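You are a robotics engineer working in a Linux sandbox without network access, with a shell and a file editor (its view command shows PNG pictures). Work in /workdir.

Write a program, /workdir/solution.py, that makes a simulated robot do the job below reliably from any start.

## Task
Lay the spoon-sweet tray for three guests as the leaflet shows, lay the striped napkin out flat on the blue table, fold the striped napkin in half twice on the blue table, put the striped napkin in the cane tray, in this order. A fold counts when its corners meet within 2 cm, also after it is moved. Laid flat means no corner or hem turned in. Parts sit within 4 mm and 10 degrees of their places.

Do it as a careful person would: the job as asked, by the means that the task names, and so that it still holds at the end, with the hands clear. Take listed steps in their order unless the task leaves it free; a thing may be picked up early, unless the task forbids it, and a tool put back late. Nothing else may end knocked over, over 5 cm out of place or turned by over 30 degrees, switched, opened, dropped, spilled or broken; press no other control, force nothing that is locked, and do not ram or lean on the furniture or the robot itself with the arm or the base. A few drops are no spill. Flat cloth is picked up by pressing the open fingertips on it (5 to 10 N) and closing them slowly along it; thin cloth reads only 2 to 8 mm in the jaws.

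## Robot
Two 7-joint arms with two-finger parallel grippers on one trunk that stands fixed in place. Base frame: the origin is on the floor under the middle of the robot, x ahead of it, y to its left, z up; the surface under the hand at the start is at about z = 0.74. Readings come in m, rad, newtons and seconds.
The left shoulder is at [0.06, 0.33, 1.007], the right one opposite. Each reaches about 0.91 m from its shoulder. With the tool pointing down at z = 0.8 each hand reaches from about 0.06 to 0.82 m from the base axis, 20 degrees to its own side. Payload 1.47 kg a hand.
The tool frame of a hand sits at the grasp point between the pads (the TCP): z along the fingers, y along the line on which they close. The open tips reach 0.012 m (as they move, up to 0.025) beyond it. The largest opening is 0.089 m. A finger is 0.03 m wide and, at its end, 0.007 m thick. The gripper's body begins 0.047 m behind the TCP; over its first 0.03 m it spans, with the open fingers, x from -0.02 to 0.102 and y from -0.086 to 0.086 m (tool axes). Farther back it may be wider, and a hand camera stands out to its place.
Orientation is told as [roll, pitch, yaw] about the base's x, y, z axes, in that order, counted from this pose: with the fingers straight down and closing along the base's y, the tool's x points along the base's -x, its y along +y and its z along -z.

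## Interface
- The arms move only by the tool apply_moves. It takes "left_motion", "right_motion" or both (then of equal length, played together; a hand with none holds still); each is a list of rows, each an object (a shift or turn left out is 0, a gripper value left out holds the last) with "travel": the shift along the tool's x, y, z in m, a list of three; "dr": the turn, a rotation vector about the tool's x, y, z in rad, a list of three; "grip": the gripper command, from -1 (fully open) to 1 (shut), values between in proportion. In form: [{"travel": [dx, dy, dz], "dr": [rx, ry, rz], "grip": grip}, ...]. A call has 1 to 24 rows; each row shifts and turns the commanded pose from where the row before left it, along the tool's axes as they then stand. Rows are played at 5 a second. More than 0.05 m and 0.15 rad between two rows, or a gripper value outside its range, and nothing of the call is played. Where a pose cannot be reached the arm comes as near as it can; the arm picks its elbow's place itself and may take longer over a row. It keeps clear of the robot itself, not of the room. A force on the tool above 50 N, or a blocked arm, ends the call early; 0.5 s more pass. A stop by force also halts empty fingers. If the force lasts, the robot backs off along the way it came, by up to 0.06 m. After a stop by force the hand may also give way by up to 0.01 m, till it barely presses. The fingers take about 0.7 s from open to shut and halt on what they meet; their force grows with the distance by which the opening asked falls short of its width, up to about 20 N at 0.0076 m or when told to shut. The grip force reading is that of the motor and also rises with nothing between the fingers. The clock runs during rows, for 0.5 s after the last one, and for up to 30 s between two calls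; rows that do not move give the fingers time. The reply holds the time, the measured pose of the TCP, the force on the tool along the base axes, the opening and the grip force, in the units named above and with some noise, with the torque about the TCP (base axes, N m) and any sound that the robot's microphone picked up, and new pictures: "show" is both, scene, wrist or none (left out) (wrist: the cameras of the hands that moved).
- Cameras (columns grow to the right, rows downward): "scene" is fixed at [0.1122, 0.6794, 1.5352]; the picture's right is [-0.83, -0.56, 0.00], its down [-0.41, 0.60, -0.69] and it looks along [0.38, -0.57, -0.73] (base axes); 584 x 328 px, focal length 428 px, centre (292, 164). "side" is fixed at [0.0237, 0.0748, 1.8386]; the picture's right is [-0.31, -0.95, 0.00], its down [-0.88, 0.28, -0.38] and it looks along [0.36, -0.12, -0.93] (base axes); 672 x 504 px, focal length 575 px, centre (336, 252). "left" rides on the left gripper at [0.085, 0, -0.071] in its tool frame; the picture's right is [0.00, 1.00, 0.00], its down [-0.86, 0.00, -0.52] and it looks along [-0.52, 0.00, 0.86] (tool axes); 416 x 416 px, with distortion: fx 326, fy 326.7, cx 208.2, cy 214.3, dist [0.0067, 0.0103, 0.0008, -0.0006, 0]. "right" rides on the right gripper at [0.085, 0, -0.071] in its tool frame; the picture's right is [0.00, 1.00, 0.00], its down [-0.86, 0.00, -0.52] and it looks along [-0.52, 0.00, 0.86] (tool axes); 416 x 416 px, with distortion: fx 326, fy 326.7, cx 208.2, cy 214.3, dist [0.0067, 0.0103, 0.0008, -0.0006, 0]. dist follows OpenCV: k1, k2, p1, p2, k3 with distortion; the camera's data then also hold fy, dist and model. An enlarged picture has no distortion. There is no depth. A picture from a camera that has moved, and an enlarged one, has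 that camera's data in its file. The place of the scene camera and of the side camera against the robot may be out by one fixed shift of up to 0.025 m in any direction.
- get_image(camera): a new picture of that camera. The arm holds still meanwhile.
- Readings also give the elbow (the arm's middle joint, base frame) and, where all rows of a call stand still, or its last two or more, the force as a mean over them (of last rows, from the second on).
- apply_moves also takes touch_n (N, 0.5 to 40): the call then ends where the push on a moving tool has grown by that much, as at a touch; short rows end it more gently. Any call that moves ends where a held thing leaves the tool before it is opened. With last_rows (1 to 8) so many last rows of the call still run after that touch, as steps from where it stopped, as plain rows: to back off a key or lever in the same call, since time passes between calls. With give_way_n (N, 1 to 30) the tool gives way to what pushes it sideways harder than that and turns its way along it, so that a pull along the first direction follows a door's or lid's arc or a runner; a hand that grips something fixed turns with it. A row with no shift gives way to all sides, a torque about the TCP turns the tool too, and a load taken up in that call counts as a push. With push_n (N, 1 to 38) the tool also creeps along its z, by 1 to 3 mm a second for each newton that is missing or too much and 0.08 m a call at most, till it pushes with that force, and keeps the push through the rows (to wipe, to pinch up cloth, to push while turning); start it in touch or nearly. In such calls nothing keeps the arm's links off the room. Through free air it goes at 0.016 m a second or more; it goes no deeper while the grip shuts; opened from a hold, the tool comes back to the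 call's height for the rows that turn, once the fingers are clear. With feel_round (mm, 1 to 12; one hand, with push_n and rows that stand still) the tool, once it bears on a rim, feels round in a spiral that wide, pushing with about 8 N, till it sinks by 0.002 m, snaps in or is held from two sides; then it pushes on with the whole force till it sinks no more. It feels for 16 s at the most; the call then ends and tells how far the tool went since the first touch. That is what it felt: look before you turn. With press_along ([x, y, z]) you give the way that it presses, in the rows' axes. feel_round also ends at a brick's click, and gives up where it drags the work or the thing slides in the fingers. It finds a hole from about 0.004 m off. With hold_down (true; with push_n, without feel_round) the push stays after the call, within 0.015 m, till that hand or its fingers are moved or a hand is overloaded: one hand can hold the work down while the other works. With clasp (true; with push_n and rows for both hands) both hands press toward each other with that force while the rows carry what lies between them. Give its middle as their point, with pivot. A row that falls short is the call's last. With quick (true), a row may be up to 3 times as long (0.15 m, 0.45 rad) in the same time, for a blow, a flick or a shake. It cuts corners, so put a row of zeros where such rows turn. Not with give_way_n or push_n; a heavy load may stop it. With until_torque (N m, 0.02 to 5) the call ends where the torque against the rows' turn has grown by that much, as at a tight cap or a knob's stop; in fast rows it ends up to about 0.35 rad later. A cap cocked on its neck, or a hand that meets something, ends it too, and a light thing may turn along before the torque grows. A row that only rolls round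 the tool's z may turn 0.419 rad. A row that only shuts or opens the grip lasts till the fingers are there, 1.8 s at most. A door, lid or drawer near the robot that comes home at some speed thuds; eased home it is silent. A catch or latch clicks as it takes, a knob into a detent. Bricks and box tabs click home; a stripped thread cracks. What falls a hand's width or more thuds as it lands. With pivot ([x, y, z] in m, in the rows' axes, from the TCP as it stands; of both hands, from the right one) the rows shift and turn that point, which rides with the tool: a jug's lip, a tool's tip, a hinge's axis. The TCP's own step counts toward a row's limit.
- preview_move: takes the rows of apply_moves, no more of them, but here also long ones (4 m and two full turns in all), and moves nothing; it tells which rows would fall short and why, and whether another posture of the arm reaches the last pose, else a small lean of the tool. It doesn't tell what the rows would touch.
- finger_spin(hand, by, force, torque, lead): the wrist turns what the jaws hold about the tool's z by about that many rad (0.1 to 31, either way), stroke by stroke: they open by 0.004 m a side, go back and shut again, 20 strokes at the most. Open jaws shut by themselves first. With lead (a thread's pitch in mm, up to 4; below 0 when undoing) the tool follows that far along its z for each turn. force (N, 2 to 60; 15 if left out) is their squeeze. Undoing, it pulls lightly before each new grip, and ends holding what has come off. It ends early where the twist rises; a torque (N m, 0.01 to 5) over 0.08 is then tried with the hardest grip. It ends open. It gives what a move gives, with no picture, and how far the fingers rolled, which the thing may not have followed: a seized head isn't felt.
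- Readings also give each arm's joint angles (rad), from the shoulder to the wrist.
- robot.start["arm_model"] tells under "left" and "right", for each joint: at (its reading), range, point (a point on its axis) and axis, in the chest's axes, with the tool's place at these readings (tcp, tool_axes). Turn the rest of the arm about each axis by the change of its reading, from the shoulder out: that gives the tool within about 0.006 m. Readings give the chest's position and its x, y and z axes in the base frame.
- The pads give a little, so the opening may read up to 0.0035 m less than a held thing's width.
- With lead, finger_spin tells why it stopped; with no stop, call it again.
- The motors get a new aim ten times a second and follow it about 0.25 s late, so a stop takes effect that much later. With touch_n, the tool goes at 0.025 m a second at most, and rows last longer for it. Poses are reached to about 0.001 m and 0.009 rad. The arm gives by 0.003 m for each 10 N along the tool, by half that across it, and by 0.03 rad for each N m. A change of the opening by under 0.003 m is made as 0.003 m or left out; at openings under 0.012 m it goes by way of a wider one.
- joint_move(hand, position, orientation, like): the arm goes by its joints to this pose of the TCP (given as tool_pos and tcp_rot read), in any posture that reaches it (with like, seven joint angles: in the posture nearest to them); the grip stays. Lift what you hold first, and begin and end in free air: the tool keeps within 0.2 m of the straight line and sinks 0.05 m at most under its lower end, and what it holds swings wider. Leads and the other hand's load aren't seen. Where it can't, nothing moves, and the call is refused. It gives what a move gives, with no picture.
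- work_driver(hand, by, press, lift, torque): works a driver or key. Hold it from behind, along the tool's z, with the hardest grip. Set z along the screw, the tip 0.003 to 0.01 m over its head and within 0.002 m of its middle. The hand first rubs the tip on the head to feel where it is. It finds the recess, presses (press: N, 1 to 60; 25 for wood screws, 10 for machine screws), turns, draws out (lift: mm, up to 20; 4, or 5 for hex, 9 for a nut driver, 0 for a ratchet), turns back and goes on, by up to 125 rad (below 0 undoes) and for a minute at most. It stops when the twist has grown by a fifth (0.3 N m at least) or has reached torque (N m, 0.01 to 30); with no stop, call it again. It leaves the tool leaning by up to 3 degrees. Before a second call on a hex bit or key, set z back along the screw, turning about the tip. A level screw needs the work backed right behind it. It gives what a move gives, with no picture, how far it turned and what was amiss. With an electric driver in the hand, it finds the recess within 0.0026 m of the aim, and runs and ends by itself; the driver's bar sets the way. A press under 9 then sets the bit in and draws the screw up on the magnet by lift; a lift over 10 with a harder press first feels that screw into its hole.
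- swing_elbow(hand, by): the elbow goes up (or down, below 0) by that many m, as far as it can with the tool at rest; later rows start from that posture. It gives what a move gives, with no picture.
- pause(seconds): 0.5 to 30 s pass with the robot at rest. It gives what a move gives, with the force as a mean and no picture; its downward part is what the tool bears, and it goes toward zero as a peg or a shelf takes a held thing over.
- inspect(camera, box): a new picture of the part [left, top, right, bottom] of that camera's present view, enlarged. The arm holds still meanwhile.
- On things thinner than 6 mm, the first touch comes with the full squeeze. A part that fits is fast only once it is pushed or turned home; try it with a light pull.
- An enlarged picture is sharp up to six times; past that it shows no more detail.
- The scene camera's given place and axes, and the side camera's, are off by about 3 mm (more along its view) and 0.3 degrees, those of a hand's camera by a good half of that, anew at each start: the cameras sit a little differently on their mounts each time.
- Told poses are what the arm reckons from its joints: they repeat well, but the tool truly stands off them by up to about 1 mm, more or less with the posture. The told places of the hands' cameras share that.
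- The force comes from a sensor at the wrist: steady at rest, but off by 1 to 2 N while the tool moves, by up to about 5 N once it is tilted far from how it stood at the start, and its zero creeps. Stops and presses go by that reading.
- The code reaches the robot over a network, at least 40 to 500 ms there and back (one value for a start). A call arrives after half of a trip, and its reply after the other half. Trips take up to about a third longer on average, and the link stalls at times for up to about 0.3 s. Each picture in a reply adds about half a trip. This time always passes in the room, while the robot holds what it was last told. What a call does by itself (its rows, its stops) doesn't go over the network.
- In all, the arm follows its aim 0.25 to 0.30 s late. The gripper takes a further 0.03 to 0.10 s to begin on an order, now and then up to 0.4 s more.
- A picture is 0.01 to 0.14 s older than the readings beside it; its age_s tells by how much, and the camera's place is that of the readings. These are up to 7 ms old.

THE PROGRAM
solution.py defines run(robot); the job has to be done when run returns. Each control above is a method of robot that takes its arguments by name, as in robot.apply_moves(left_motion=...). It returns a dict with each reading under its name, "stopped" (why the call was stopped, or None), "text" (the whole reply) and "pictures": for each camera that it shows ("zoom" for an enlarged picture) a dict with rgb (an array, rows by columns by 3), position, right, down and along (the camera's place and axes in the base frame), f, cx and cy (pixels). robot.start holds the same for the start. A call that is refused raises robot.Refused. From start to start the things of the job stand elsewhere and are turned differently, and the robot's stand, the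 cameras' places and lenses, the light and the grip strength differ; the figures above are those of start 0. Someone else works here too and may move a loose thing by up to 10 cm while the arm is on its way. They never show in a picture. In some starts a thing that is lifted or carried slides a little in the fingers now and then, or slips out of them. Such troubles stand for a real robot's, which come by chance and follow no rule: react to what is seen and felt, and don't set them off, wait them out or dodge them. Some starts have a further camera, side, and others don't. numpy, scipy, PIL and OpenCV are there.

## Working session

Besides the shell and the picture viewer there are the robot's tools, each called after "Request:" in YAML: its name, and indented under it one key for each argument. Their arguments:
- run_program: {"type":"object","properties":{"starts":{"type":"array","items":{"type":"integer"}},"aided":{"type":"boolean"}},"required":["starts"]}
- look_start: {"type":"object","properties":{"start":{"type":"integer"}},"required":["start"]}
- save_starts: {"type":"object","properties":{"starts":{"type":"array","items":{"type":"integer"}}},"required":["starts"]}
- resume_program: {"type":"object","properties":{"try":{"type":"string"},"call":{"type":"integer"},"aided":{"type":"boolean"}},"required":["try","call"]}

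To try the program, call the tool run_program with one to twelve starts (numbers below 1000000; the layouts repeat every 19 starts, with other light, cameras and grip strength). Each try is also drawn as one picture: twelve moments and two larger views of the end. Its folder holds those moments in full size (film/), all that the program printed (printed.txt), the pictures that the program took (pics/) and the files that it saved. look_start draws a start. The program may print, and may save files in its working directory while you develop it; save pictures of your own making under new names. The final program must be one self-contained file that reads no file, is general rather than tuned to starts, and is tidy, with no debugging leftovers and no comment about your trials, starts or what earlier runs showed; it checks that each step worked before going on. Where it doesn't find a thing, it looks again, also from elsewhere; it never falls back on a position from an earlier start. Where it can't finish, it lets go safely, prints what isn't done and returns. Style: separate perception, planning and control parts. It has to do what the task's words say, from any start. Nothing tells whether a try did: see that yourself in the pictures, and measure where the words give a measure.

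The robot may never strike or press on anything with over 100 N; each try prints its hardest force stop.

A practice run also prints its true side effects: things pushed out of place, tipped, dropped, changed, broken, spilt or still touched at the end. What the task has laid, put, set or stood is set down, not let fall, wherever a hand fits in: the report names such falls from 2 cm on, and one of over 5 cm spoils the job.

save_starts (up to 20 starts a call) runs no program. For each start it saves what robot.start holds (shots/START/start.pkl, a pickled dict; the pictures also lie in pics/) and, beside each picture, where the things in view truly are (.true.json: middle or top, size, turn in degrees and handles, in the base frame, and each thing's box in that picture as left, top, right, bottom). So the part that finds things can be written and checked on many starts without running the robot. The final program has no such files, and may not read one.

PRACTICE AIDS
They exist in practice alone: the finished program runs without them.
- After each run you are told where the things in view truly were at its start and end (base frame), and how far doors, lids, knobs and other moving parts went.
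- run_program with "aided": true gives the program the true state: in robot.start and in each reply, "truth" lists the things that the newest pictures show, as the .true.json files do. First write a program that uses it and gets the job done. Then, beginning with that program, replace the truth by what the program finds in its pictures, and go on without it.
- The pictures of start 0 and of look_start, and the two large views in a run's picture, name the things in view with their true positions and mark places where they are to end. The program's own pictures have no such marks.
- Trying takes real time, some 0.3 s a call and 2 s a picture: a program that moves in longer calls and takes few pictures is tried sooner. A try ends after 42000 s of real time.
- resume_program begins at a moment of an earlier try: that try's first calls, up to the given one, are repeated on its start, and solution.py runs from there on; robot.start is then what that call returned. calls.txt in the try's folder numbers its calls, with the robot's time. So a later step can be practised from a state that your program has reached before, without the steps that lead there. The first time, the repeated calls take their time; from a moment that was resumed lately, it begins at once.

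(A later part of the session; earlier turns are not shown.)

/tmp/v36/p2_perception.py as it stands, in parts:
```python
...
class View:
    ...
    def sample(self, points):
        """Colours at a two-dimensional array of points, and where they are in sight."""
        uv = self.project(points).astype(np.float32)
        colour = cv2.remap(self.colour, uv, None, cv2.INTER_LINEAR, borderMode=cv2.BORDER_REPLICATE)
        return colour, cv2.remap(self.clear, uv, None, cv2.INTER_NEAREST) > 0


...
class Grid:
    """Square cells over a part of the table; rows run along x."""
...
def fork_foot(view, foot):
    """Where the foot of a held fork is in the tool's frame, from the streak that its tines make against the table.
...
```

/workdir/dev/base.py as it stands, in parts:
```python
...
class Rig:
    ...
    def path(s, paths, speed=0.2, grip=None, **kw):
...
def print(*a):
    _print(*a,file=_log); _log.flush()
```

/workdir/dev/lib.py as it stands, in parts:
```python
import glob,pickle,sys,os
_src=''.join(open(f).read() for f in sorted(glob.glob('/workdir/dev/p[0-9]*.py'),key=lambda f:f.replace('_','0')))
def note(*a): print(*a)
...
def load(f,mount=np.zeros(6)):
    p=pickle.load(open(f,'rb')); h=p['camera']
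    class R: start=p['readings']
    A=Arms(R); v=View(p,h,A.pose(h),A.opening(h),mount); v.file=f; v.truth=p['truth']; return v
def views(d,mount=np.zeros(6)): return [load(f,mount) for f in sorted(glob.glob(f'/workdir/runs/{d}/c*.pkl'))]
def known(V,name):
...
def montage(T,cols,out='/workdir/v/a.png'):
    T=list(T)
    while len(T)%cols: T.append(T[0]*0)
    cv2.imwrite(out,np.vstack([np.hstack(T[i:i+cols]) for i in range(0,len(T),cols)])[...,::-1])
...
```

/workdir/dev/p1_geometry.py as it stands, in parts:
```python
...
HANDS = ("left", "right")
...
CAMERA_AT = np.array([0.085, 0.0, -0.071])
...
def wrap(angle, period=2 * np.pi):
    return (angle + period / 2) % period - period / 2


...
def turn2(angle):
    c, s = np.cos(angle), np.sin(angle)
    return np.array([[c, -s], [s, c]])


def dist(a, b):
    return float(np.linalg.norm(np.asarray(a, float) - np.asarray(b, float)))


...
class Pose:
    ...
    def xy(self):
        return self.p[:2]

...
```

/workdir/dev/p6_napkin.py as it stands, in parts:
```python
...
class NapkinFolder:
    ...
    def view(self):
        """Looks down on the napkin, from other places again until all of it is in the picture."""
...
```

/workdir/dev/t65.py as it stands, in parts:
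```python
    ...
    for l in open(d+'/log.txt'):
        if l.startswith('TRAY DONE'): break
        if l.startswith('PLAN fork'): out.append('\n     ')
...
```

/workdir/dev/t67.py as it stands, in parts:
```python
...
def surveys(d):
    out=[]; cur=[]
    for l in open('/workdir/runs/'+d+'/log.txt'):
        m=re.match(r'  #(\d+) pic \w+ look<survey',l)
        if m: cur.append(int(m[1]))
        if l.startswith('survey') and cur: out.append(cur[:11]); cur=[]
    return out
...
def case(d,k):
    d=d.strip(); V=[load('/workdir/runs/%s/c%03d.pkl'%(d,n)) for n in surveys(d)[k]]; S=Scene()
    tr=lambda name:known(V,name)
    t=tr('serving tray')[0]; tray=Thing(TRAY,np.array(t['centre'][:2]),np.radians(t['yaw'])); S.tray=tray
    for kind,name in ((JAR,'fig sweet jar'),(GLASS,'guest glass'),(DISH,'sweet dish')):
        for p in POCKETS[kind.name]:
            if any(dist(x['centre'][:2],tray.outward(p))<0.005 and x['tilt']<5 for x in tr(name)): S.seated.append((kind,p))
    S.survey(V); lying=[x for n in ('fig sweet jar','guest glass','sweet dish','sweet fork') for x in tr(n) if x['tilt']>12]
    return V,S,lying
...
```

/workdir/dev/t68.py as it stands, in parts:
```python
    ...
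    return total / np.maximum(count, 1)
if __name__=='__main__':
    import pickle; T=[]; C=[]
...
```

View /workdir/v/a.png

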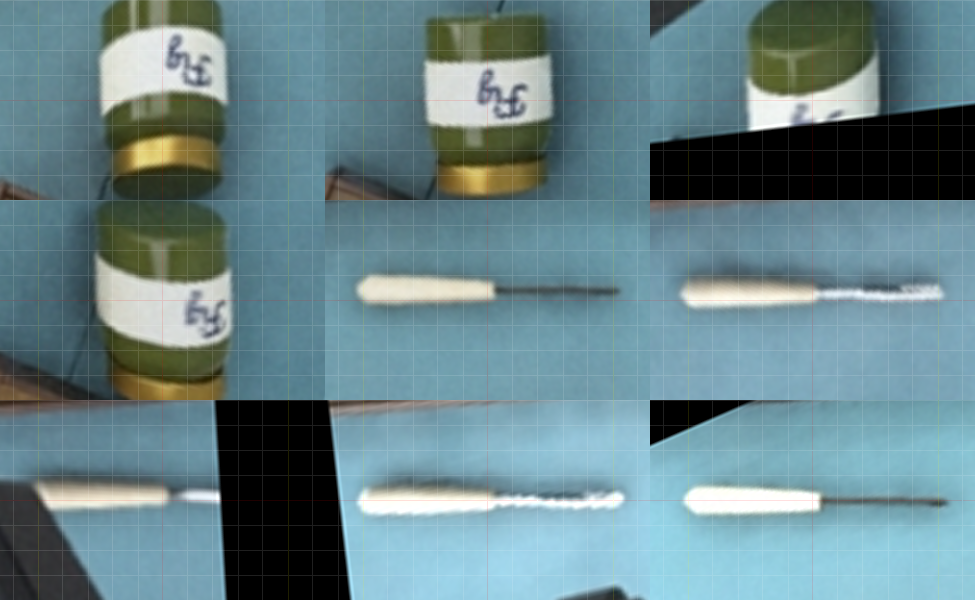

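```bash
cd /workdir/dev; cat > t70.py <<'EOF'
# cache of sight_tines pictures with the true foot and twist
import sys,re; sys.path.insert(0,'/workdir/dev')
from lib import *
out=[]
for d in sorted(sum((glob.glob('/workdir/runs/'+a) for a in ('03[34]_*','045_*','054_*')),[])):
    mounts={h:np.zeros(6) for h in HANDS}
    for l in open(d+'/log.txt'):
        if l.startswith('TRAY DONE'): break
        if l.startswith('mount'): mounts[l.split()[1]]=np.array(l[l.index('[')+1:l.index(']')].split(),float)/1000
        m=re.match(r'  #(\d+) pic (\w+) look<sight_tines<aim',l)
        if not m: continue
        v=load(d+'/c%03d.pkl'%int(m[1]),mounts[m[2]]); P=v.tool; F=[t for t in v.truth or [] if t['name']=='sweet fork' and dist(t['centre'],P.p)<0.06]
        if not F: continue
        t=F[0]; out.append((v.file,mounts[m[2]],wrap(t['yaw']-np.degrees(P.yaw),180),t['tilt'],(t['centre']-P.p)@P.R))
pickle.dump(out,open('tines.pk','wb')); print(len(out))
EOF
OMP_NUM_THREADS=1 timeout 550 python3 t70.py
cat > t71.py <<'EOF'
from lib import *
def fork_tines(view, foot, T=0.0009, H=0.025, W=0.0045):
    grid = Grid((-0.026, -0.009), (0.014, 0.009), 0.0002)
    colour, _ = view.sample(view.tool.p + np.dstack([grid.xy, np.full(grid.shape, foot[2])]) @ view.tool.R.T)
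    odd = ndimage.gaussian_filter(np.linalg.norm(colour - np.median(colour, 1, keepdims=True), axis=-1), 1.0)
    behind = max(odd[40:, :12].max(), odd[40:, -12:].max(), odd[-10:].max())
    if behind > 0.17: return None
    streak = (odd / np.maximum(ndimage.maximum_filter(odd, (7, 60)), max(behind + 0.03, 0.1)) - 0.5).astype(np.float32)
    blade = np.array(list(itertools.product((-W, W), (-T, T), (0.0, H))))
    spread = 1 / (1 - blade[:, 2:] / (foot[2] - CAMERA_AT[2]))
    best=None
    for twist in np.arange(-0.5, 0.501, 0.025):
        outline = CAMERA_AT[:2] + (blade[:, :2] @ turn2(twist).T - CAMERA_AT[:2]) * spread
        shape = np.zeros((111, 51), np.uint8)
        cv2.fillConvexPoly(shape, cv2.convexHull((16*(outline / grid.cell + (80, 25)))[:, ::-1].round().astype(np.int32)), 255, cv2.LINE_AA, 4)
        match = cv2.matchTemplate(streak, shape.astype(np.float32)/255, cv2.TM_CCORR)
        cell = np.unravel_index(match.argmax(), match.shape)
        if best is None or match[cell] > best[0]: best = match[cell], grid.xy[cell[0] + 80, cell[1] + 25], twist, match[cell]/(shape.sum()/255)
    return best, streak
if __name__=='__main__':
    D=pickle.load(open('tines.pk','rb')); R=[]; T=[]
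    for f,mount,tw,tilt,c in D:
        v=load(f,mount); foot=np.array([0,0,0.0965]); r=fork_tines(v,foot,*map(float,sys.argv[1:])); old=fork_foot(v,foot)
        if r is None: R.append((tw,np.nan,np.nan,np.nan,old is None)); continue
        (s,xy,twist,q),streak=r; R.append((tw,np.degrees(twist),q,np.nan if old is None else 1000*(xy[0]-old[0]),old is None))
        if abs(tw+np.degrees(twist))>5 or (abs(tw)>8 and len(T)<6):
            o=cv2.resize(np.clip((streak[::-1]+0.5)*255,0,255).astype(np.uint8),None,fx=1.3,fy=1.3)[...,None].repeat(3,2); cv2.putText(o,'%.0f %.0f q%.2f'%(tw,-np.degrees(twist),q),(2,12),0,0.4,(255,255,0),1); cv2.putText(o,f[-12:-4],(2,26),0,0.4,(255,255,0),1); T.append(o)
    R=np.array(R); ok=~np.isnan(R[:,1]); print('n',len(R),'none',(~ok).sum(),'old none',R[:,4].sum()); e=(R[:,0]+R[:,1])[ok]
    print('err pct',np.percentile(np.abs(e),[50,75,90,95,100]).round(1),'q',np.percentile(R[ok,2],[0,2,10,50]).round(2),'dx',np.nanpercentile(R[:,3],[0,5,50,95,100]).round(1))
    print([(round(a),round(-b)) for a,b in R[ok&(abs(R[:,0])>4),:2]])
    montage(T[:33],11)
EOF
OMP_NUM_THREADS=1 timeout 550 python3 t71.py
```

```text
207
n 207 none 62 old none 57.0
err pct [ 1.   2.   3.6  5.9 28.4] q [-0.09  0.23  0.27  0.32] dx [-11.8 -10.4  -9.2  -5.3  -1. ]
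[(-16, 13), (-12, 7), (-13, -9), (-9, -3), (-11, -4), (12, 9), (11, 7), (5, 6), (15, 10), (15, 9), (9, 4), (-8, 9), (-8, 9), (-8, 10)]
```

View /workdir/v/a.png

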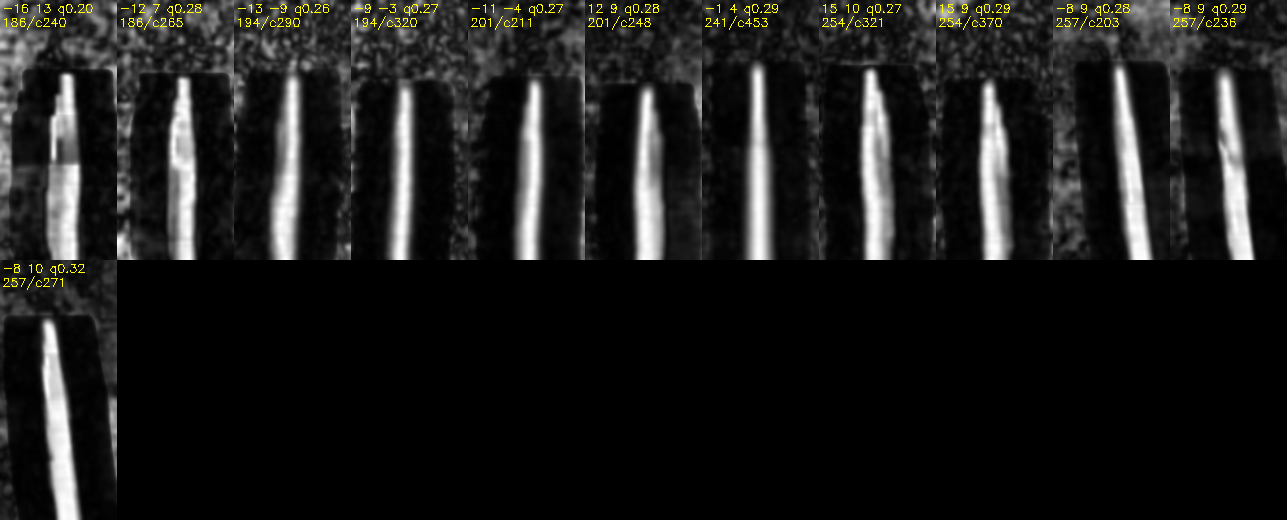

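```bash
cd /workdir/dev; wc -l p*.py; cat p1_geometry.py p2_perception.py
```

```text
   168 p1_geometry.py
   435 p2_perception.py
   168 p2b_napkin.py
   154 p3_planning.py
   503 p3b_napkin.py
   209 p4_control.py
   217 p5_tray.py
   398 p6_napkin.py
    12 p9_run.py
     7 pk.py
  2271 total
"""Lays the spoon-sweet tray, then spreads, folds and stows the striped napkin."""
import copy
import itertools
from dataclasses import dataclass, field, replace

import cv2
import numpy as np
from scipy import ndimage, optimize
from scipy.spatial.transform import Rotation

# ======================================================================================
# Geometry
# ======================================================================================

TABLE_Z = 0.74
HANDS = ("left", "right")
SIDE = {"left": 1, "right": -1}
SHOULDER = {"left": np.array([0.06, 0.33, 1.007]), "right": np.array([0.06, -0.33, 1.007])}
STAND_FRONT, STAND_END = 0.162, -0.465
TOOL_DOWN = np.diag([-1.0, 1.0, -1.0])
CAMERA_AT = np.array([0.085, 0.0, -0.071])
CAMERA_PITCH = 0.543
MAX_OPENING = 0.0887
UP = np.array([0.0, 0.0, 1.0])


class Trouble(Exception):
    """A step that cannot be completed."""


def wrap(angle, period=2 * np.pi):
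    return (angle + period / 2) % period - period / 2


def unit(v):
    v = np.asarray(v, float)
    return v / max(np.linalg.norm(v), 1e-12)


def heading(angle):
    return np.array([np.cos(angle), np.sin(angle)])


def bearing(v):
    return float(np.arctan2(v[1], v[0]))


def turn2(angle):
    c, s = np.cos(angle), np.sin(angle)
    return np.array([[c, -s], [s, c]])


def dist(a, b):
    return float(np.linalg.norm(np.asarray(a, float) - np.asarray(b, float)))


def patch(xs, ys):
    return np.array(list(itertools.product(np.atleast_1d(xs), np.atleast_1d(ys))))


def lifted(xy, height):
    """Table points raised to a height over the table top."""
    xy = np.asarray(xy, float)[..., :2]
    z = np.broadcast_to(TABLE_Z + np.asarray(height, float), xy.shape[:-1])
    return np.concatenate([xy, z[..., None]], -1)


def rotation(vector):
    return cv2.Rodrigues(np.asarray(vector, float))[0]


class Pose:
    """A tool pose: place, turn about the vertical, and the way the fingers lean from straight down."""

    def __init__(self, p, yaw=0.0, lean=(0.0, 0.0)):
        self.p, self.yaw, self.lean = np.array(p, float), float(yaw), np.array(lean, float)
        self.R = rotation([self.lean[1], -self.lean[0], 0.0]) @ rotation([0.0, 0.0, self.yaw]) @ TOOL_DOWN

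    @staticmethod
    def from_axes(p, R, near_yaw):
        z = R[:, 2]
        lean = unit(z[:2]) * np.arctan2(np.hypot(z[0], z[1]), -z[2])
        upright = rotation([lean[1], -lean[0], 0.0]).T @ R @ TOOL_DOWN
        return Pose(p, near_yaw + wrap(bearing(upright[:, 0]) - near_yaw), lean)

    @property
    def xy(self):
        return self.p[:2]

    @property
    def height(self):
        return self.p[2] - TABLE_Z

    def at(self, p):
        return Pose(p, self.yaw, self.lean)

    def moved(self, xy=(0.0, 0.0), up=0.0):
        return self.at(self.p + [xy[0], xy[1], up])

    def at_height(self, height):
        return self.at(lifted(self.p, height))

    def mix(self, other, t):
        return Pose(self.p + (other.p - self.p) * t, self.yaw + (other.yaw - self.yaw) * t,
                    self.lean + (other.lean - self.lean) * t)


def arm_links(hand, pose):
    """With the elbow up: the wrist's place from the shoulder, and the ways of the forearm and of the link after it."""
    z = pose.R[:, 2]
    flange = pose.p - 0.247 * z - SHOULDER[hand]
    out = unit([flange[0], flange[1], 0.0])
    link = unit(out - (out @ z) * z)
    for _ in range(4):
        wrist = flange - 0.076 * link
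        span = np.linalg.norm(wrist)
        ahead = wrist / span
        upward = unit(UP - ahead[2] * ahead)
        dip = np.arccos(np.clip((0.3512 ** 2 + span ** 2 - 0.2977 ** 2) / (2 * 0.3512 * span), -1, 1)) + 0.2225
        forearm = np.cos(dip) * ahead - np.sin(dip) * upward
        link = unit(forearm - (forearm @ z) * z)
    return wrist, forearm, link


def arm_posture(hand, pose):
    """The distance from shoulder to wrist, the wrist's bend, and the tool's turn on the wrist."""
    wrist, forearm, link = arm_links(hand, pose)
    bend = np.arccos(np.clip(forearm @ pose.R[:, 2], -1, 1)) * np.sign(link[:2] @ wrist[:2])
    turn = np.arctan2(link @ -pose.R[:, 1], link @ -pose.R[:, 0]) % (2 * np.pi)
    return np.linalg.norm(wrist), bend, turn


def arms_apart(poses):
    """The room between the two arms, from the shoulders to the hands' cameras."""
    points, radii = [], np.array([0.115, 0.1, 0.09] + [0.055] * 7 + [0.05, 0.045, 0.025])
    for hand in HANDS:
        pose, (wrist, forearm, _) = poses[hand], arm_links(hand, poses[hand])
        points.append(np.vstack([SHOULDER[hand] + np.outer((0.0, 0.33, 0.66), wrist - 0.28 * forearm),
                                 SHOULDER[hand] + wrist - np.outer((0.28, 0.21, 0.14, 0.07, 0.0), forearm),
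                                 pose.p - np.outer((0.247, 0.18, 0.12, 0.07), pose.R[:, 2]), pose.p + pose.R @ CAMERA_AT]))
    return (np.linalg.norm(points[0][:, None] - points[1], axis=-1) - radii[:, None] - radii).min()


def reach_margin(hand, pose):
    """Positive where the arm takes the pose with room to spare; roughly in metres."""
    span, bend, turn = arm_posture(hand, pose)
    return min(0.638 - span, span - 0.165, 0.1 * (bend - 0.2), 0.1 * (np.pi - 0.2 - abs(turn - np.pi)))


def wound(hand, pose):
    """The same pose, with its yaw counted on the branch that the wrist's last joint can follow."""
    ahead = bearing(pose.p - 0.2 * pose.R[:, 2] - SHOULDER[hand])
    near = ahead + arm_posture(hand, pose)[2]
    return Pose(pose.p, near + wrap(pose.yaw - near), pose.lean)


def viewing_pose(target, distance, yaw, slant, row=0.0):
    """The tool pose whose camera sees a point from that distance, `slant` off the vertical toward `yaw`,
    `row` rad above the picture's middle."""
    pose = Pose([0, 0, 0], yaw, heading(yaw) * (slant + row - CAMERA_PITCH))
    sight = np.append(heading(yaw) * np.sin(slant), -np.cos(slant))
    return pose.at(np.asarray(target, float) - distance * sight - pose.R @ CAMERA_AT)


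def tip_length(opening):
    """How far the fingertips reach beyond the TCP."""
    return float(np.interp(opening, [0.0, 0.02, 0.04, 0.05, 0.062, 0.075, MAX_OPENING],
                           [0.0248, 0.025, 0.024, 0.0228, 0.0208, 0.0175, 0.012]))


# ======================================================================================
# Perception
# ======================================================================================

BRIGHTNESS = np.array([1.0, 1.0, 1.0]) / 3
WARMTH = np.array([1.0, 0.0, -1.0])
TABLE_TINT = np.array([-0.27, 0.0, 0.03])


class View:
    """A hand camera's picture in log colours, with the table's colour as zero.
    `tint` stands in for that colour where the picture shows too little of the table."""

    def __init__(self, picture, hand, tool, opening, mount, tint=TABLE_TINT):
        self.picture, self.hand, self.tool = picture, hand, tool
        self.remount(mount)
        rgb = np.log(picture["rgb"].astype(np.float32) + 8)
        self.clear = np.ones(rgb.shape[:2], np.uint8)
        for side in (-1, 1):
            self.hide(tool.p + finger_corners(opening, side) @ tool.R.T)
        teal = rgb[..., 1] - rgb[..., 0]
        blue = (teal > 0.08) & (rgb[..., 2] - rgb[..., 0] > -0.08) & (self.clear > 0)
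        if blue.sum() > 2000:
            table = np.median(rgb[blue & (teal > np.percentile(teal[blue], 75) - 0.08)], 0)
        else:
            table = np.median(rgb[..., 1]) + tint
        self.colour, self.tint = (rgb - table).astype(np.float32), table - table[1]

    def remount(self, mount):
        """Corrects the told camera place by a shift and a turn in the camera's own axes."""
        told = np.array([self.picture[axis] for axis in ("right", "down", "along")]).T
        self.eye = np.array(self.picture["position"]) + told @ mount[:3]
        self.axes = told @ rotation(mount[3:])

    def project(self, points):
        """Pixel columns and rows of points; far outside the picture for points behind the camera."""
        p = self.picture
        local = (np.asarray(points, float) - self.eye) @ self.axes
        depth = np.maximum(local[..., 2], 1e-3)
        x, y = local[..., 0] / depth, local[..., 1] / depth
        k1, k2, p1, p2, _ = p.get("dist", np.zeros(5))
        r2 = np.minimum(x * x + y * y, 1.5)
        gain = 1 + k1 * r2 + k2 * r2 * r2
        x, y = x * gain + 2 * p1 * x * y + p2 * (r2 + 2 * x * x), y * gain + p1 * (r2 + 2 * y * y) + 2 * p2 * x * y
        uv = np.stack([p["cx"] + p["f"] * x, p["cy"] + p.get("fy", p["f"]) * y], -1) - 0.5
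        return np.where(local[..., 2:] > 1e-3, np.clip(uv, -5000, 5000), -5000)

    def hide(self, corners):
        """Marks the part of the picture that a body with these corners covers."""
        corners = corners[(corners - self.eye) @ self.axes[:, 2] > 0.01]
        if len(corners) > 2:
            cv2.fillConvexPoly(self.clear, cv2.convexHull(self.project(corners).round().astype(np.int32)), 0)

    def without(self, things):
        """The same view with all that these things cover hidden."""
        view = copy.copy(self)
        view.clear = self.clear.copy()
        for thing in things:
            view.hide(thing.corners(0.002))
        return view

    def sees(self, points):
        """The share of these points that is in sight."""
        return self.sample(np.reshape(points, (1, -1, 3)))[1].mean()

    def sample(self, points):
        """Colours at a two-dimensional array of points, and where they are in sight."""
        uv = self.project(points).astype(np.float32)
        colour = cv2.remap(self.colour, uv, None, cv2.INTER_LINEAR, borderMode=cv2.BORDER_REPLICATE)
        return colour, cv2.remap(self.clear, uv, None, cv2.INTER_NEAREST) > 0


def finger_corners(opening, side):
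    tip = tip_length(opening)
    return np.array([[x, side * (opening / 2 + y), tip - z] for x in (-0.017, 0.017)
                     for y, z in ((-0.001, -0.002), (0.009, -0.002), (-0.001, 0.045), (0.03, 0.045))])


@dataclass
class Edge:
    """A level edge of a thing, in the thing's frame. `contrast` weighs the colours so that they rise outward.
    An edge that tops a `wall` is sharp only where that wall faces away from the camera."""
    points: np.ndarray
    normals: np.ndarray
    contrast: np.ndarray
    height: float
    wall: bool = False


def rings(circles, contrast, height, count=32):
    normals = heading(np.arange(count) * 2 * np.pi / count).T
    return Edge(np.vstack([np.array([x, y]) + r * normals for x, y, r in circles]),
                np.tile(normals, (len(circles), 1)), np.array(contrast), height)


def frames(centres, half, contrast, height, spacing, wall=False):
    points, normals = [], []
    for centre, axis, side in itertools.product(centres, (0, 1), (-1, 1)):
        normal = side * np.eye(2)[axis]
        count = max(2, round(2 * half[1 - axis] / spacing))
        for along in np.linspace(-1, 1, count + 2)[1:-1] * half[1 - axis]:
            points.append(np.array(centre) + normal * half[axis] + np.eye(2)[1 - axis] * along)
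            normals.append(normal)
    return Edge(np.array(points), np.array(normals), np.array(contrast), height, wall)


@dataclass
class Kind:
    """What one kind of thing looks like, and the room it takes: a box with rounded corners."""
    name: str
    half: tuple
    radius: float
    height: float
    warmth: tuple = (0.0, 0.0)
    least_match: float = 0.5
    period: float = 0.0
    edges: list = field(default_factory=list)


@dataclass(eq=False)
class Thing:
    kind: Kind
    xy: np.ndarray
    yaw: float = 0.0
    lift: float = 0.0
    score: float = 0.0

    def outward(self, points):
        """Points of the thing's frame in the base frame."""
        return self.xy + np.asarray(points) @ turn2(self.yaw).T

    def inward(self, points):
        return (np.asarray(points)[..., :2] - self.xy) @ turn2(self.yaw)

    def gap(self, points):
        """Level distance of points from the thing; below zero inside it."""
        over = np.abs(self.inward(points)) - self.kind.half
        return np.linalg.norm(np.maximum(over, 0), axis=-1) + np.minimum(over.max(-1), 0) - self.kind.radius

    def corners(self, margin=0.0):
        around = heading(np.arange(0.5, 12) * np.pi / 6).T
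        outline = self.outward(np.sign(around) * self.kind.half + around * (self.kind.radius + margin))
        return np.vstack([lifted(outline, self.lift + h) for h in (0.0, self.kind.height + margin)])


CORK_TOP, POCKET_FLOOR, RACK_TOP = 0.016, 0.008, 0.042
POCKETS = {"jar": [(0.1, 0.0359)],
           "glass": [(x, 0.0359) for x in (0.025, -0.04, -0.105)],
           "dish": [(x, -0.0341) for x in (0.025, -0.04, -0.105)]}
POCKET_RADIUS = {"jar": 0.0258, "glass": 0.0211, "dish": 0.0191}
SLOTS = [(-0.024, 0.0), (0.0, 0.0), (0.024, 0.0)]
RACK_AT = np.array([0.0991, -0.0357])
LIGHTER, COOLER = np.array([0.5, 0.5, 0.0]), np.array([-0.7, 0.0, 0.7])

TRAY = Kind("serving tray", (0.145, 0.075), 0.0, 0.022, (0.5, 3.0), 0.3, 2 * np.pi,
            [rings([(*xy, POCKET_RADIUS[name]) for name in POCKETS for xy in POCKETS[name]], LIGHTER, CORK_TOP, count=20),
             frames([(0, 0)], (0.1446, 0.0747), (-0.4, 0.0, 1.0), 0.0208, 0.008, wall=True),
             frames([RACK_AT], (0.0357, 0.0107), (0.0, -1.0, 0.15), RACK_TOP - 0.0004, 0.004),
             frames(RACK_AT + SLOTS, (0.0051, 0.0025), LIGHTER, RACK_TOP, 0.003)])
JAR = Kind("jar", (0, 0), 0.0245, 0.068, (0.7, 3.0), 0.3, 0.0, [rings([(0, 0, 0.0225)], (-0.9, 0.0, 0.1), 0.0675)])
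GLASS = Kind("glass", (0, 0), 0.024, 0.075, (-0.25, 0.4), 0.2, 0.0,
             [rings([(0, 0, 0.0218)], -LIGHTER, 0.075), rings([(0, 0, 0.0239)], LIGHTER, 0.075)])
DISH = Kind("dish", (0, 0), 0.029, 0.032, (0.22, 0.95), 0.4, 0.0, [rings([(0, 0, 0.0263)], (-0.9, -0.3, 0.5), 0.0313)])
BLOCK = Kind("fork block", (0.042, 0.022), 0.0, 0.034, (0.6, 3.0), 0.35, np.pi,
             [frames([(0, 0)], (0.042, 0.022), COOLER, 0.0074, 0.003)])
BASKET = Kind("cane tray", (0.095, 0.095), 0.0, 0.022, (0.35, 3.0), 0.5, np.pi / 2,
              [frames([(0, 0)], (0.095, 0.095), COOLER, 0.022, 0.008, wall=True)])
LEAFLET = Kind("leaflet", (0.1, 0.21), 0.0, 0.0, (0.25, 3.0), 0.25, 2 * np.pi,
               [Edge(np.array([(-0.1, y) for y in np.linspace(-0.205, 0.205, 60)]), np.tile((-1.0, 0.0), (60, 1)),
                     np.array([-0.2, -0.4, -0.4]), 0.002)])
RACK = Kind("rack", (0.036, 0.0105), 0.0, RACK_TOP, period=np.pi,
            edges=[frames([(0, 0)], (0.0357, 0.0107), (0.0, -1.0, 0.15), RACK_TOP - 0.0004, 0.004),
                   frames(SLOTS, (0.0051, 0.0025), LIGHTER, RACK_TOP, 0.003)])
POCKET = {name: Kind("pocket", (0, 0), radius, CORK_TOP, edges=[rings([(0, 0, radius)], LIGHTER, CORK_TOP)])
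          for name, radius in POCKET_RADIUS.items()}
FORK = Kind("fork", (0.0, 0.004), 0.0055, 0.104)
FORK_FOOT_IN_BLOCK, FORK_FOOT_IN_RACK, TINES_REACH = 0.008, 0.016, 0.0036
PART_COUNTS = ((JAR, 1), (DISH, 3), (GLASS, 3))


class Grid:
    """Square cells over a part of the table; rows run along x."""

    def __init__(self, low, high, cell):
        self.low, self.cell = np.array(low, float), cell
        self.shape = tuple(np.ceil((np.array(high) - low) / cell).astype(int))
        self.xy = self.low + np.moveaxis(np.indices(self.shape), 0, -1) * cell

    @staticmethod
    def around(xy, reach, cell):
        return Grid(np.array(xy) - reach, np.array(xy) + reach, cell)

    def read(self, layer, points):
        index = np.clip(np.round((np.asarray(points)[..., :2] - self.low) / self.cell).astype(int), 0, np.array(self.shape) - 1)
        return layer[index[..., 0], index[..., 1]]


def edge_field(views, grid, edge):
    """The direction of an edge's colour step at each cell, as the mean over the views that see the cell."""
    total, count = np.zeros(grid.shape + (2,), np.float32), np.zeros(grid.shape, np.float32)
    for view in views:
        colour, seen = view.sample(lifted(grid.xy, edge.height))
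        shade = (colour @ edge.contrast).astype(np.float32)
        step = np.stack([cv2.Sobel(shade, -1, 0, 1), cv2.Sobel(shade, -1, 1, 0)], -1) / 4
        seen = cv2.erode(seen.astype(np.uint8), None)
        total += step * (seen / np.sqrt((step ** 2).sum(-1) + 0.12 ** 2))[..., None]
        count += seen
    return total / np.maximum(count, 1)[..., None]


def colour_field(views, grid, height, test):
    """At each cell, the share of the views seeing it in which its colour passes a test."""
    total, count = np.zeros(grid.shape, np.float32), np.zeros(grid.shape, np.float32)
    for view in views:
        colour, seen = view.sample(lifted(grid.xy, height))
        total += seen * test(colour)
        count += seen
    return total / np.maximum(count, 1)


def gather(layer, offsets, weights, cell):
    """At each cell, the weighted mean of a layer at these offsets from it."""
    cells = np.round(offsets / cell).astype(int)
    middle = np.abs(cells).max()
    kernel = np.zeros((2 * middle + 1,) * 2, np.float32)
    np.add.at(kernel, tuple(cells.T + middle), weights / len(cells))
    return cv2.filter2D(layer, -1, kernel, borderType=cv2.BORDER_CONSTANT)


def find(views, kind, grid, table, count=1, yaws=None, taken=()):
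    """The places on the table, best first, where a kind's edges and colour match and no `taken` thing stands."""
    edges = kind.edges[:2]
    if yaws is None:
        yaws = np.arange(0, max(kind.period, 1e-6), 1.5 * grid.cell / (np.hypot(*kind.half) + kind.radius))
    fields = [edge_field(views, grid, edge) for edge in edges]
    top = colour_field(views, grid, kind.height, lambda c: (c @ WARMTH > kind.warmth[0]) & (c @ WARMTH < kind.warmth[1]))
    spots = np.mgrid[-1:1:7j, -1:1:7j].reshape(2, -1).T * (0.7 * np.array(kind.half) + 0.55 * kind.radius)
    best, best_yaw = np.zeros(grid.shape), np.zeros(grid.shape)
    for yaw in yaws:
        turn = turn2(yaw)
        score = sum(gather(steps[..., axis], edge.points @ turn.T, edge.normals @ turn[axis], grid.cell)
                    for edge, steps in zip(edges, fields) for axis in (0, 1)) / len(edges)
        score *= gather(top, spots @ turn.T, 1.0, grid.cell)
        best_yaw[score > best] = yaw
        best = np.maximum(best, score)
    if table:
        best[table.gap(grid.xy) > 0.005] = 0
    found = []
    while len(found) < count:
        for thing in (*taken, *found[-1:]):
            best[thing.gap(grid.xy) < 0.7 * (min(kind.half) + kind.radius)] = 0
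        cell = np.unravel_index(best.argmax(), grid.shape)
        if best[cell] < kind.least_match:
            break
        found.append(fit(views, Thing(kind, grid.xy[cell], best_yaw[cell])))
        found[-1].match = best[cell]
    return found


def sight_edges(view, thing, reach):
    """Looks for the thing's edges within reach of where they should be.
    Gives the model's points, normals and heights, the rays on which they were found, and how many are in sight."""
    offsets = np.linspace(-reach, reach, 33)
    pixel = dist(view.eye, lifted(thing.xy, thing.lift + thing.kind.height)) / view.picture["f"]
    blur = max(0.6 * pixel / (offsets[1] - offsets[0]), 0.7)
    columns, in_sight = [], 0
    for edge in thing.kind.edges:
        points, normals = thing.outward(edge.points), edge.normals @ turn2(thing.yaw).T
        line = lifted(points[:, None] + offsets[:, None] * normals[:, None], thing.lift + edge.height)
        colour, seen = view.sample(line)
        seen = seen.all(1) & ~(edge.wall & (((view.eye[:2] - points) * normals).sum(1) > 0))
        step = ndimage.gaussian_filter1d(colour @ edge.contrast, blur, axis=1, order=1, mode="nearest")
        peak, rows = step.argmax(1), np.arange(len(points))
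        good = seen & (peak > 0) & (peak < len(offsets) - 1) & (step[rows, peak] * blur > 0.015)
        rays = (line[rows, peak] - view.eye) @ view.axes
        columns.append([a[good] for a in (edge.points, edge.normals, np.full(len(points), edge.height), rays)])
        in_sight += seen.sum()
    return [np.concatenate(parts) for parts in zip(*columns)], in_sight


def misfit(view, sighting, thing):
    """How far the sighted edges lie outside the thing's, in pixels."""
    points, normals, heights, rays = sighting
    rays = rays @ view.axes.T
    rays = rays * ((TABLE_Z + thing.lift + heights - view.eye[2]) / rays[:, 2])[:, None]
    off = ((thing.inward(view.eye + rays) - points) * normals).sum(1)
    return off * view.picture["f"] / np.linalg.norm(rays, axis=1)


FREE, UNTURNED = (20, 20, 2), (300, 300, 1000)
MOUNT_TRUST = (400, 400, 400, 200, 200, 200)


def fit(views, guess, reaches=(0.006, 0.003, 0.002), trust=FREE, mount=None):
    """Moves a thing onto its edges in the views; its score is the share of the edge points in sight that agree.
    `trust` weighs the guess's x, y and yaw. With `mount`, the camera's correction is fitted too, in place."""
    def placed(x):
        return Thing(guess.kind, guess.xy + x[:2], guess.yaw + x[2] * (guess.kind.period > 0), guess.lift)

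    def residuals(x):
        if mount is not None:
            mount[:] = x[3:]
            for view in views:
                view.remount(mount)
        return np.concatenate([misfit(view, s, placed(x)) for view, (s, _) in zip(views, sightings)] + [x * prior])

    x = np.concatenate([np.zeros(3), [] if mount is None else mount])
    prior = np.array(trust + MOUNT_TRUST)[:len(x)]
    for reach in reaches:
        sightings = [sight_edges(view, placed(x), reach) for view in views]
        x = optimize.least_squares(residuals, x, loss="cauchy", f_scale=max(0.6, 200 * reach), x_scale=1 / prior).x
    thing = placed(x)
    agreeing = (np.abs(residuals(x)[:-len(x)]) < 1.5).sum()
    thing.score = agreeing / max(sum(n for _, n in sightings), min(40, 0.4 * sum(len(e.points) for e in guess.kind.edges)))
    return thing


def fork_foot(view, foot):
    """Where the foot of a held fork is in the tool's frame, from the streak that its tines make against the table.
    None if there is no such streak, or anything else behind it."""
    grid = Grid((-0.012, -0.008), (0.014, 0.008), 0.0002)
    colour, _ = view.sample(view.tool.p + np.dstack([grid.xy, np.full(grid.shape, foot[2])]) @ view.tool.R.T)
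    odd = ndimage.gaussian_filter(np.linalg.norm(colour - np.median(colour, 1, keepdims=True), axis=-1), 1.5)
    ridge, behind = odd[:, 20:-20].max(1), max(odd[:, :12].max(), odd[:, -12:].max(), odd[-10:].max())
    if behind > 0.17 or ridge[:10].max() < behind + 0.03:
        return None
    faint = np.flatnonzero(ridge > max(behind + 0.02, 0.08))[-1]
    end = np.flatnonzero(ridge > 0.5 * ridge[max(faint - 15, 0):faint + 1].max())[-1]
    return np.array([grid.xy[end, 0, 0] - TINES_REACH, grid.xy[0, odd[max(end - 15, 0):end + 1].sum(0).argmax(), 1], foot[2]])


def box_round(points):
    """The smallest rectangle round points of the table."""
    centre, size, angle = cv2.minAreaRect(points.astype(np.float32))
    return Thing(Kind("box", np.array(size) / 2, 0.0, 0.0), np.array(centre), np.radians(angle))


def is_table(colour):
    return (np.abs(colour @ WARMTH) < 0.22) & (np.abs(colour @ [-0.5, 1.0, -0.5]) < 0.12)


def find_table(views, grid):
    """The table top, as the box around the largest patch of its colour."""
    blue = ndimage.binary_opening(colour_field(views, grid, 0.0, is_table) > 0.7, iterations=3)
    labels, _ = ndimage.label(blue)
    return box_round(grid.xy[labels == np.argmax(np.bincount(labels[blue]))])


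class Scene:
    """What is known about the things on the table."""
    AREA, BACK = ((0.12, -0.74), (1.0, 0.82)), ((0.55, -0.45), (1.2, 0.6))

    def __init__(self):
        self.table = self.tray = self.block = self.basket = self.leaflet = self.napkin = None
        self.loose, self.seated = [], []
        self.forks_in_block, self.forks_in_rack = list(SLOTS), []

    def seat(self, kind, place):
        return Thing(kind, self.tray.outward(place), self.tray.yaw, POCKET_FLOOR)

    def rack(self):
        return Thing(RACK, self.tray.outward(RACK_AT), self.tray.yaw)

    def block_fork(self, slot):
        return Thing(FORK, self.block.outward(slot), self.block.yaw, FORK_FOOT_IN_BLOCK)

    def rack_fork(self, slot):
        return Thing(FORK, self.tray.outward(RACK_AT + slot), self.tray.yaw, FORK_FOOT_IN_RACK)

    def standing(self):
        """The things that stand on the table itself."""
        return [thing for thing in (self.tray, self.basket, self.leaflet, self.block, *self.loose) if thing]

    def upright(self):
        """The parts that can hide something of the tray or the fork block."""
        return (self.loose + [self.seat(*seat) for seat in self.seated]
                + [self.block_fork(slot) for slot in self.forks_in_block if self.block]
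                + [self.rack_fork(slot) for slot in self.forks_in_rack])

    def solids(self):
        """All that a hand has to keep clear of."""
        solids = self.upright() + [thing for thing in (self.tray, self.block, self.basket) if thing]
        if self.tray:
            solids.append(self.rack())
        if self.leaflet:
            solids += [Thing(Kind("leaflet", (0.1 - 0.015 * step, 0.215), 0.0, 0.046 * (step + 1)),
                             self.leaflet.outward((0.015 * step, 0)), self.leaflet.yaw) for step in range(6)]
        return solids

    def survey(self, views):
        """Finds all things anew in views from high up. Tells whether nothing is missing."""
        def best(kind, cell, count=1, yaws=None):
            return find(views, kind, Grid(*self.AREA, cell), self.table, count, yaws, self.standing())

        self.table = find_table(views, Grid(*self.AREA, 0.004))
        known, self.loose = (self.tray, self.basket, self.leaflet, self.block), []
        self.tray = self.block = self.basket = self.leaflet = None
        near = None if known[0] is None else known[0].yaw + np.arange(-1, 1, 0.03)
        self.tray = (best(TRAY, 0.003, yaws=near) or known[:1])[0]
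        self.basket = (best(BASKET, 0.003) or known[1:2])[0]
        self.leaflet = (find(views, LEAFLET, Grid(*self.BACK, 0.004), None, 1, np.arange(-0.8, 0.8, 0.025), self.standing())
                        or known[2:3])[0]
        near = None if known[3] is None else known[3].yaw + np.arange(-1.5, 1.5, 0.06)
        self.block = (best(BLOCK, 0.002, yaws=near) or known[3:])[0]
        for kind, count in PART_COUNTS:
            self.loose += best(kind, 0.0015, count - sum(seat[0] is kind for seat in self.seated))
        cloth = Cloth(views, Grid(*self.AREA, 0.002), self)
        self.napkin = cloth.centre if cloth.found else self.napkin
        return all((self.tray, self.basket, self.block, cloth.found)) and len(self.loose) + len(self.seated) == 7

    def refresh(self, view, thing, held=(), least_shift=0.0):
        """Brings a thing up to date from a close view, also if it was moved. Tells whether it was found.
        From a view that is too poor for fine work, shifts under `least_shift` are not believed."""
        views = [view.without([other for other in (*self.upright(), *held) if other is not thing])]
        found = fit(views, thing, (0.009, 0.004, 0.002))
        if found.score < 0.7:
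            yaws = thing.yaw + np.arange(-0.8, 0.8, 0.03) if thing.kind.period else None
            grid = Grid.around(thing.xy, 0.15 + np.hypot(*thing.kind.half), 0.003 if thing.kind.half[0] > 0.05 else 0.0015)
            others = [other for other in self.standing() if other is not thing]
            found = max([found, *find(views, thing.kind, grid, self.table, 1, yaws, others)], key=lambda t: t.score)
        note('   refresh', thing.kind.name, found.xy, found.xy - thing.xy, found.yaw - thing.yaw, found.score)
        thing.score = found.score
        if found.score >= 0.5 and dist(found.xy, thing.xy) >= least_shift:
            thing.xy, thing.yaw = found.xy, found.yaw
        return found.score >= 0.5

    def align_tray(self, view, landmark, held):
        """Shifts the tray by what a view shows of one of its pockets or its rack. Tells whether that was seen."""
        found = fit([view.without([*self.upright(), held])], landmark, (0.006, 0.003, 0.0015), UNTURNED)
        note('   align', (found.xy - landmark.xy) * 1000, found.score)
        if found.score >= 0.65:
            self.tray.xy = self.tray.xy + found.xy - landmark.xy
        return found.score >= 0.65
```

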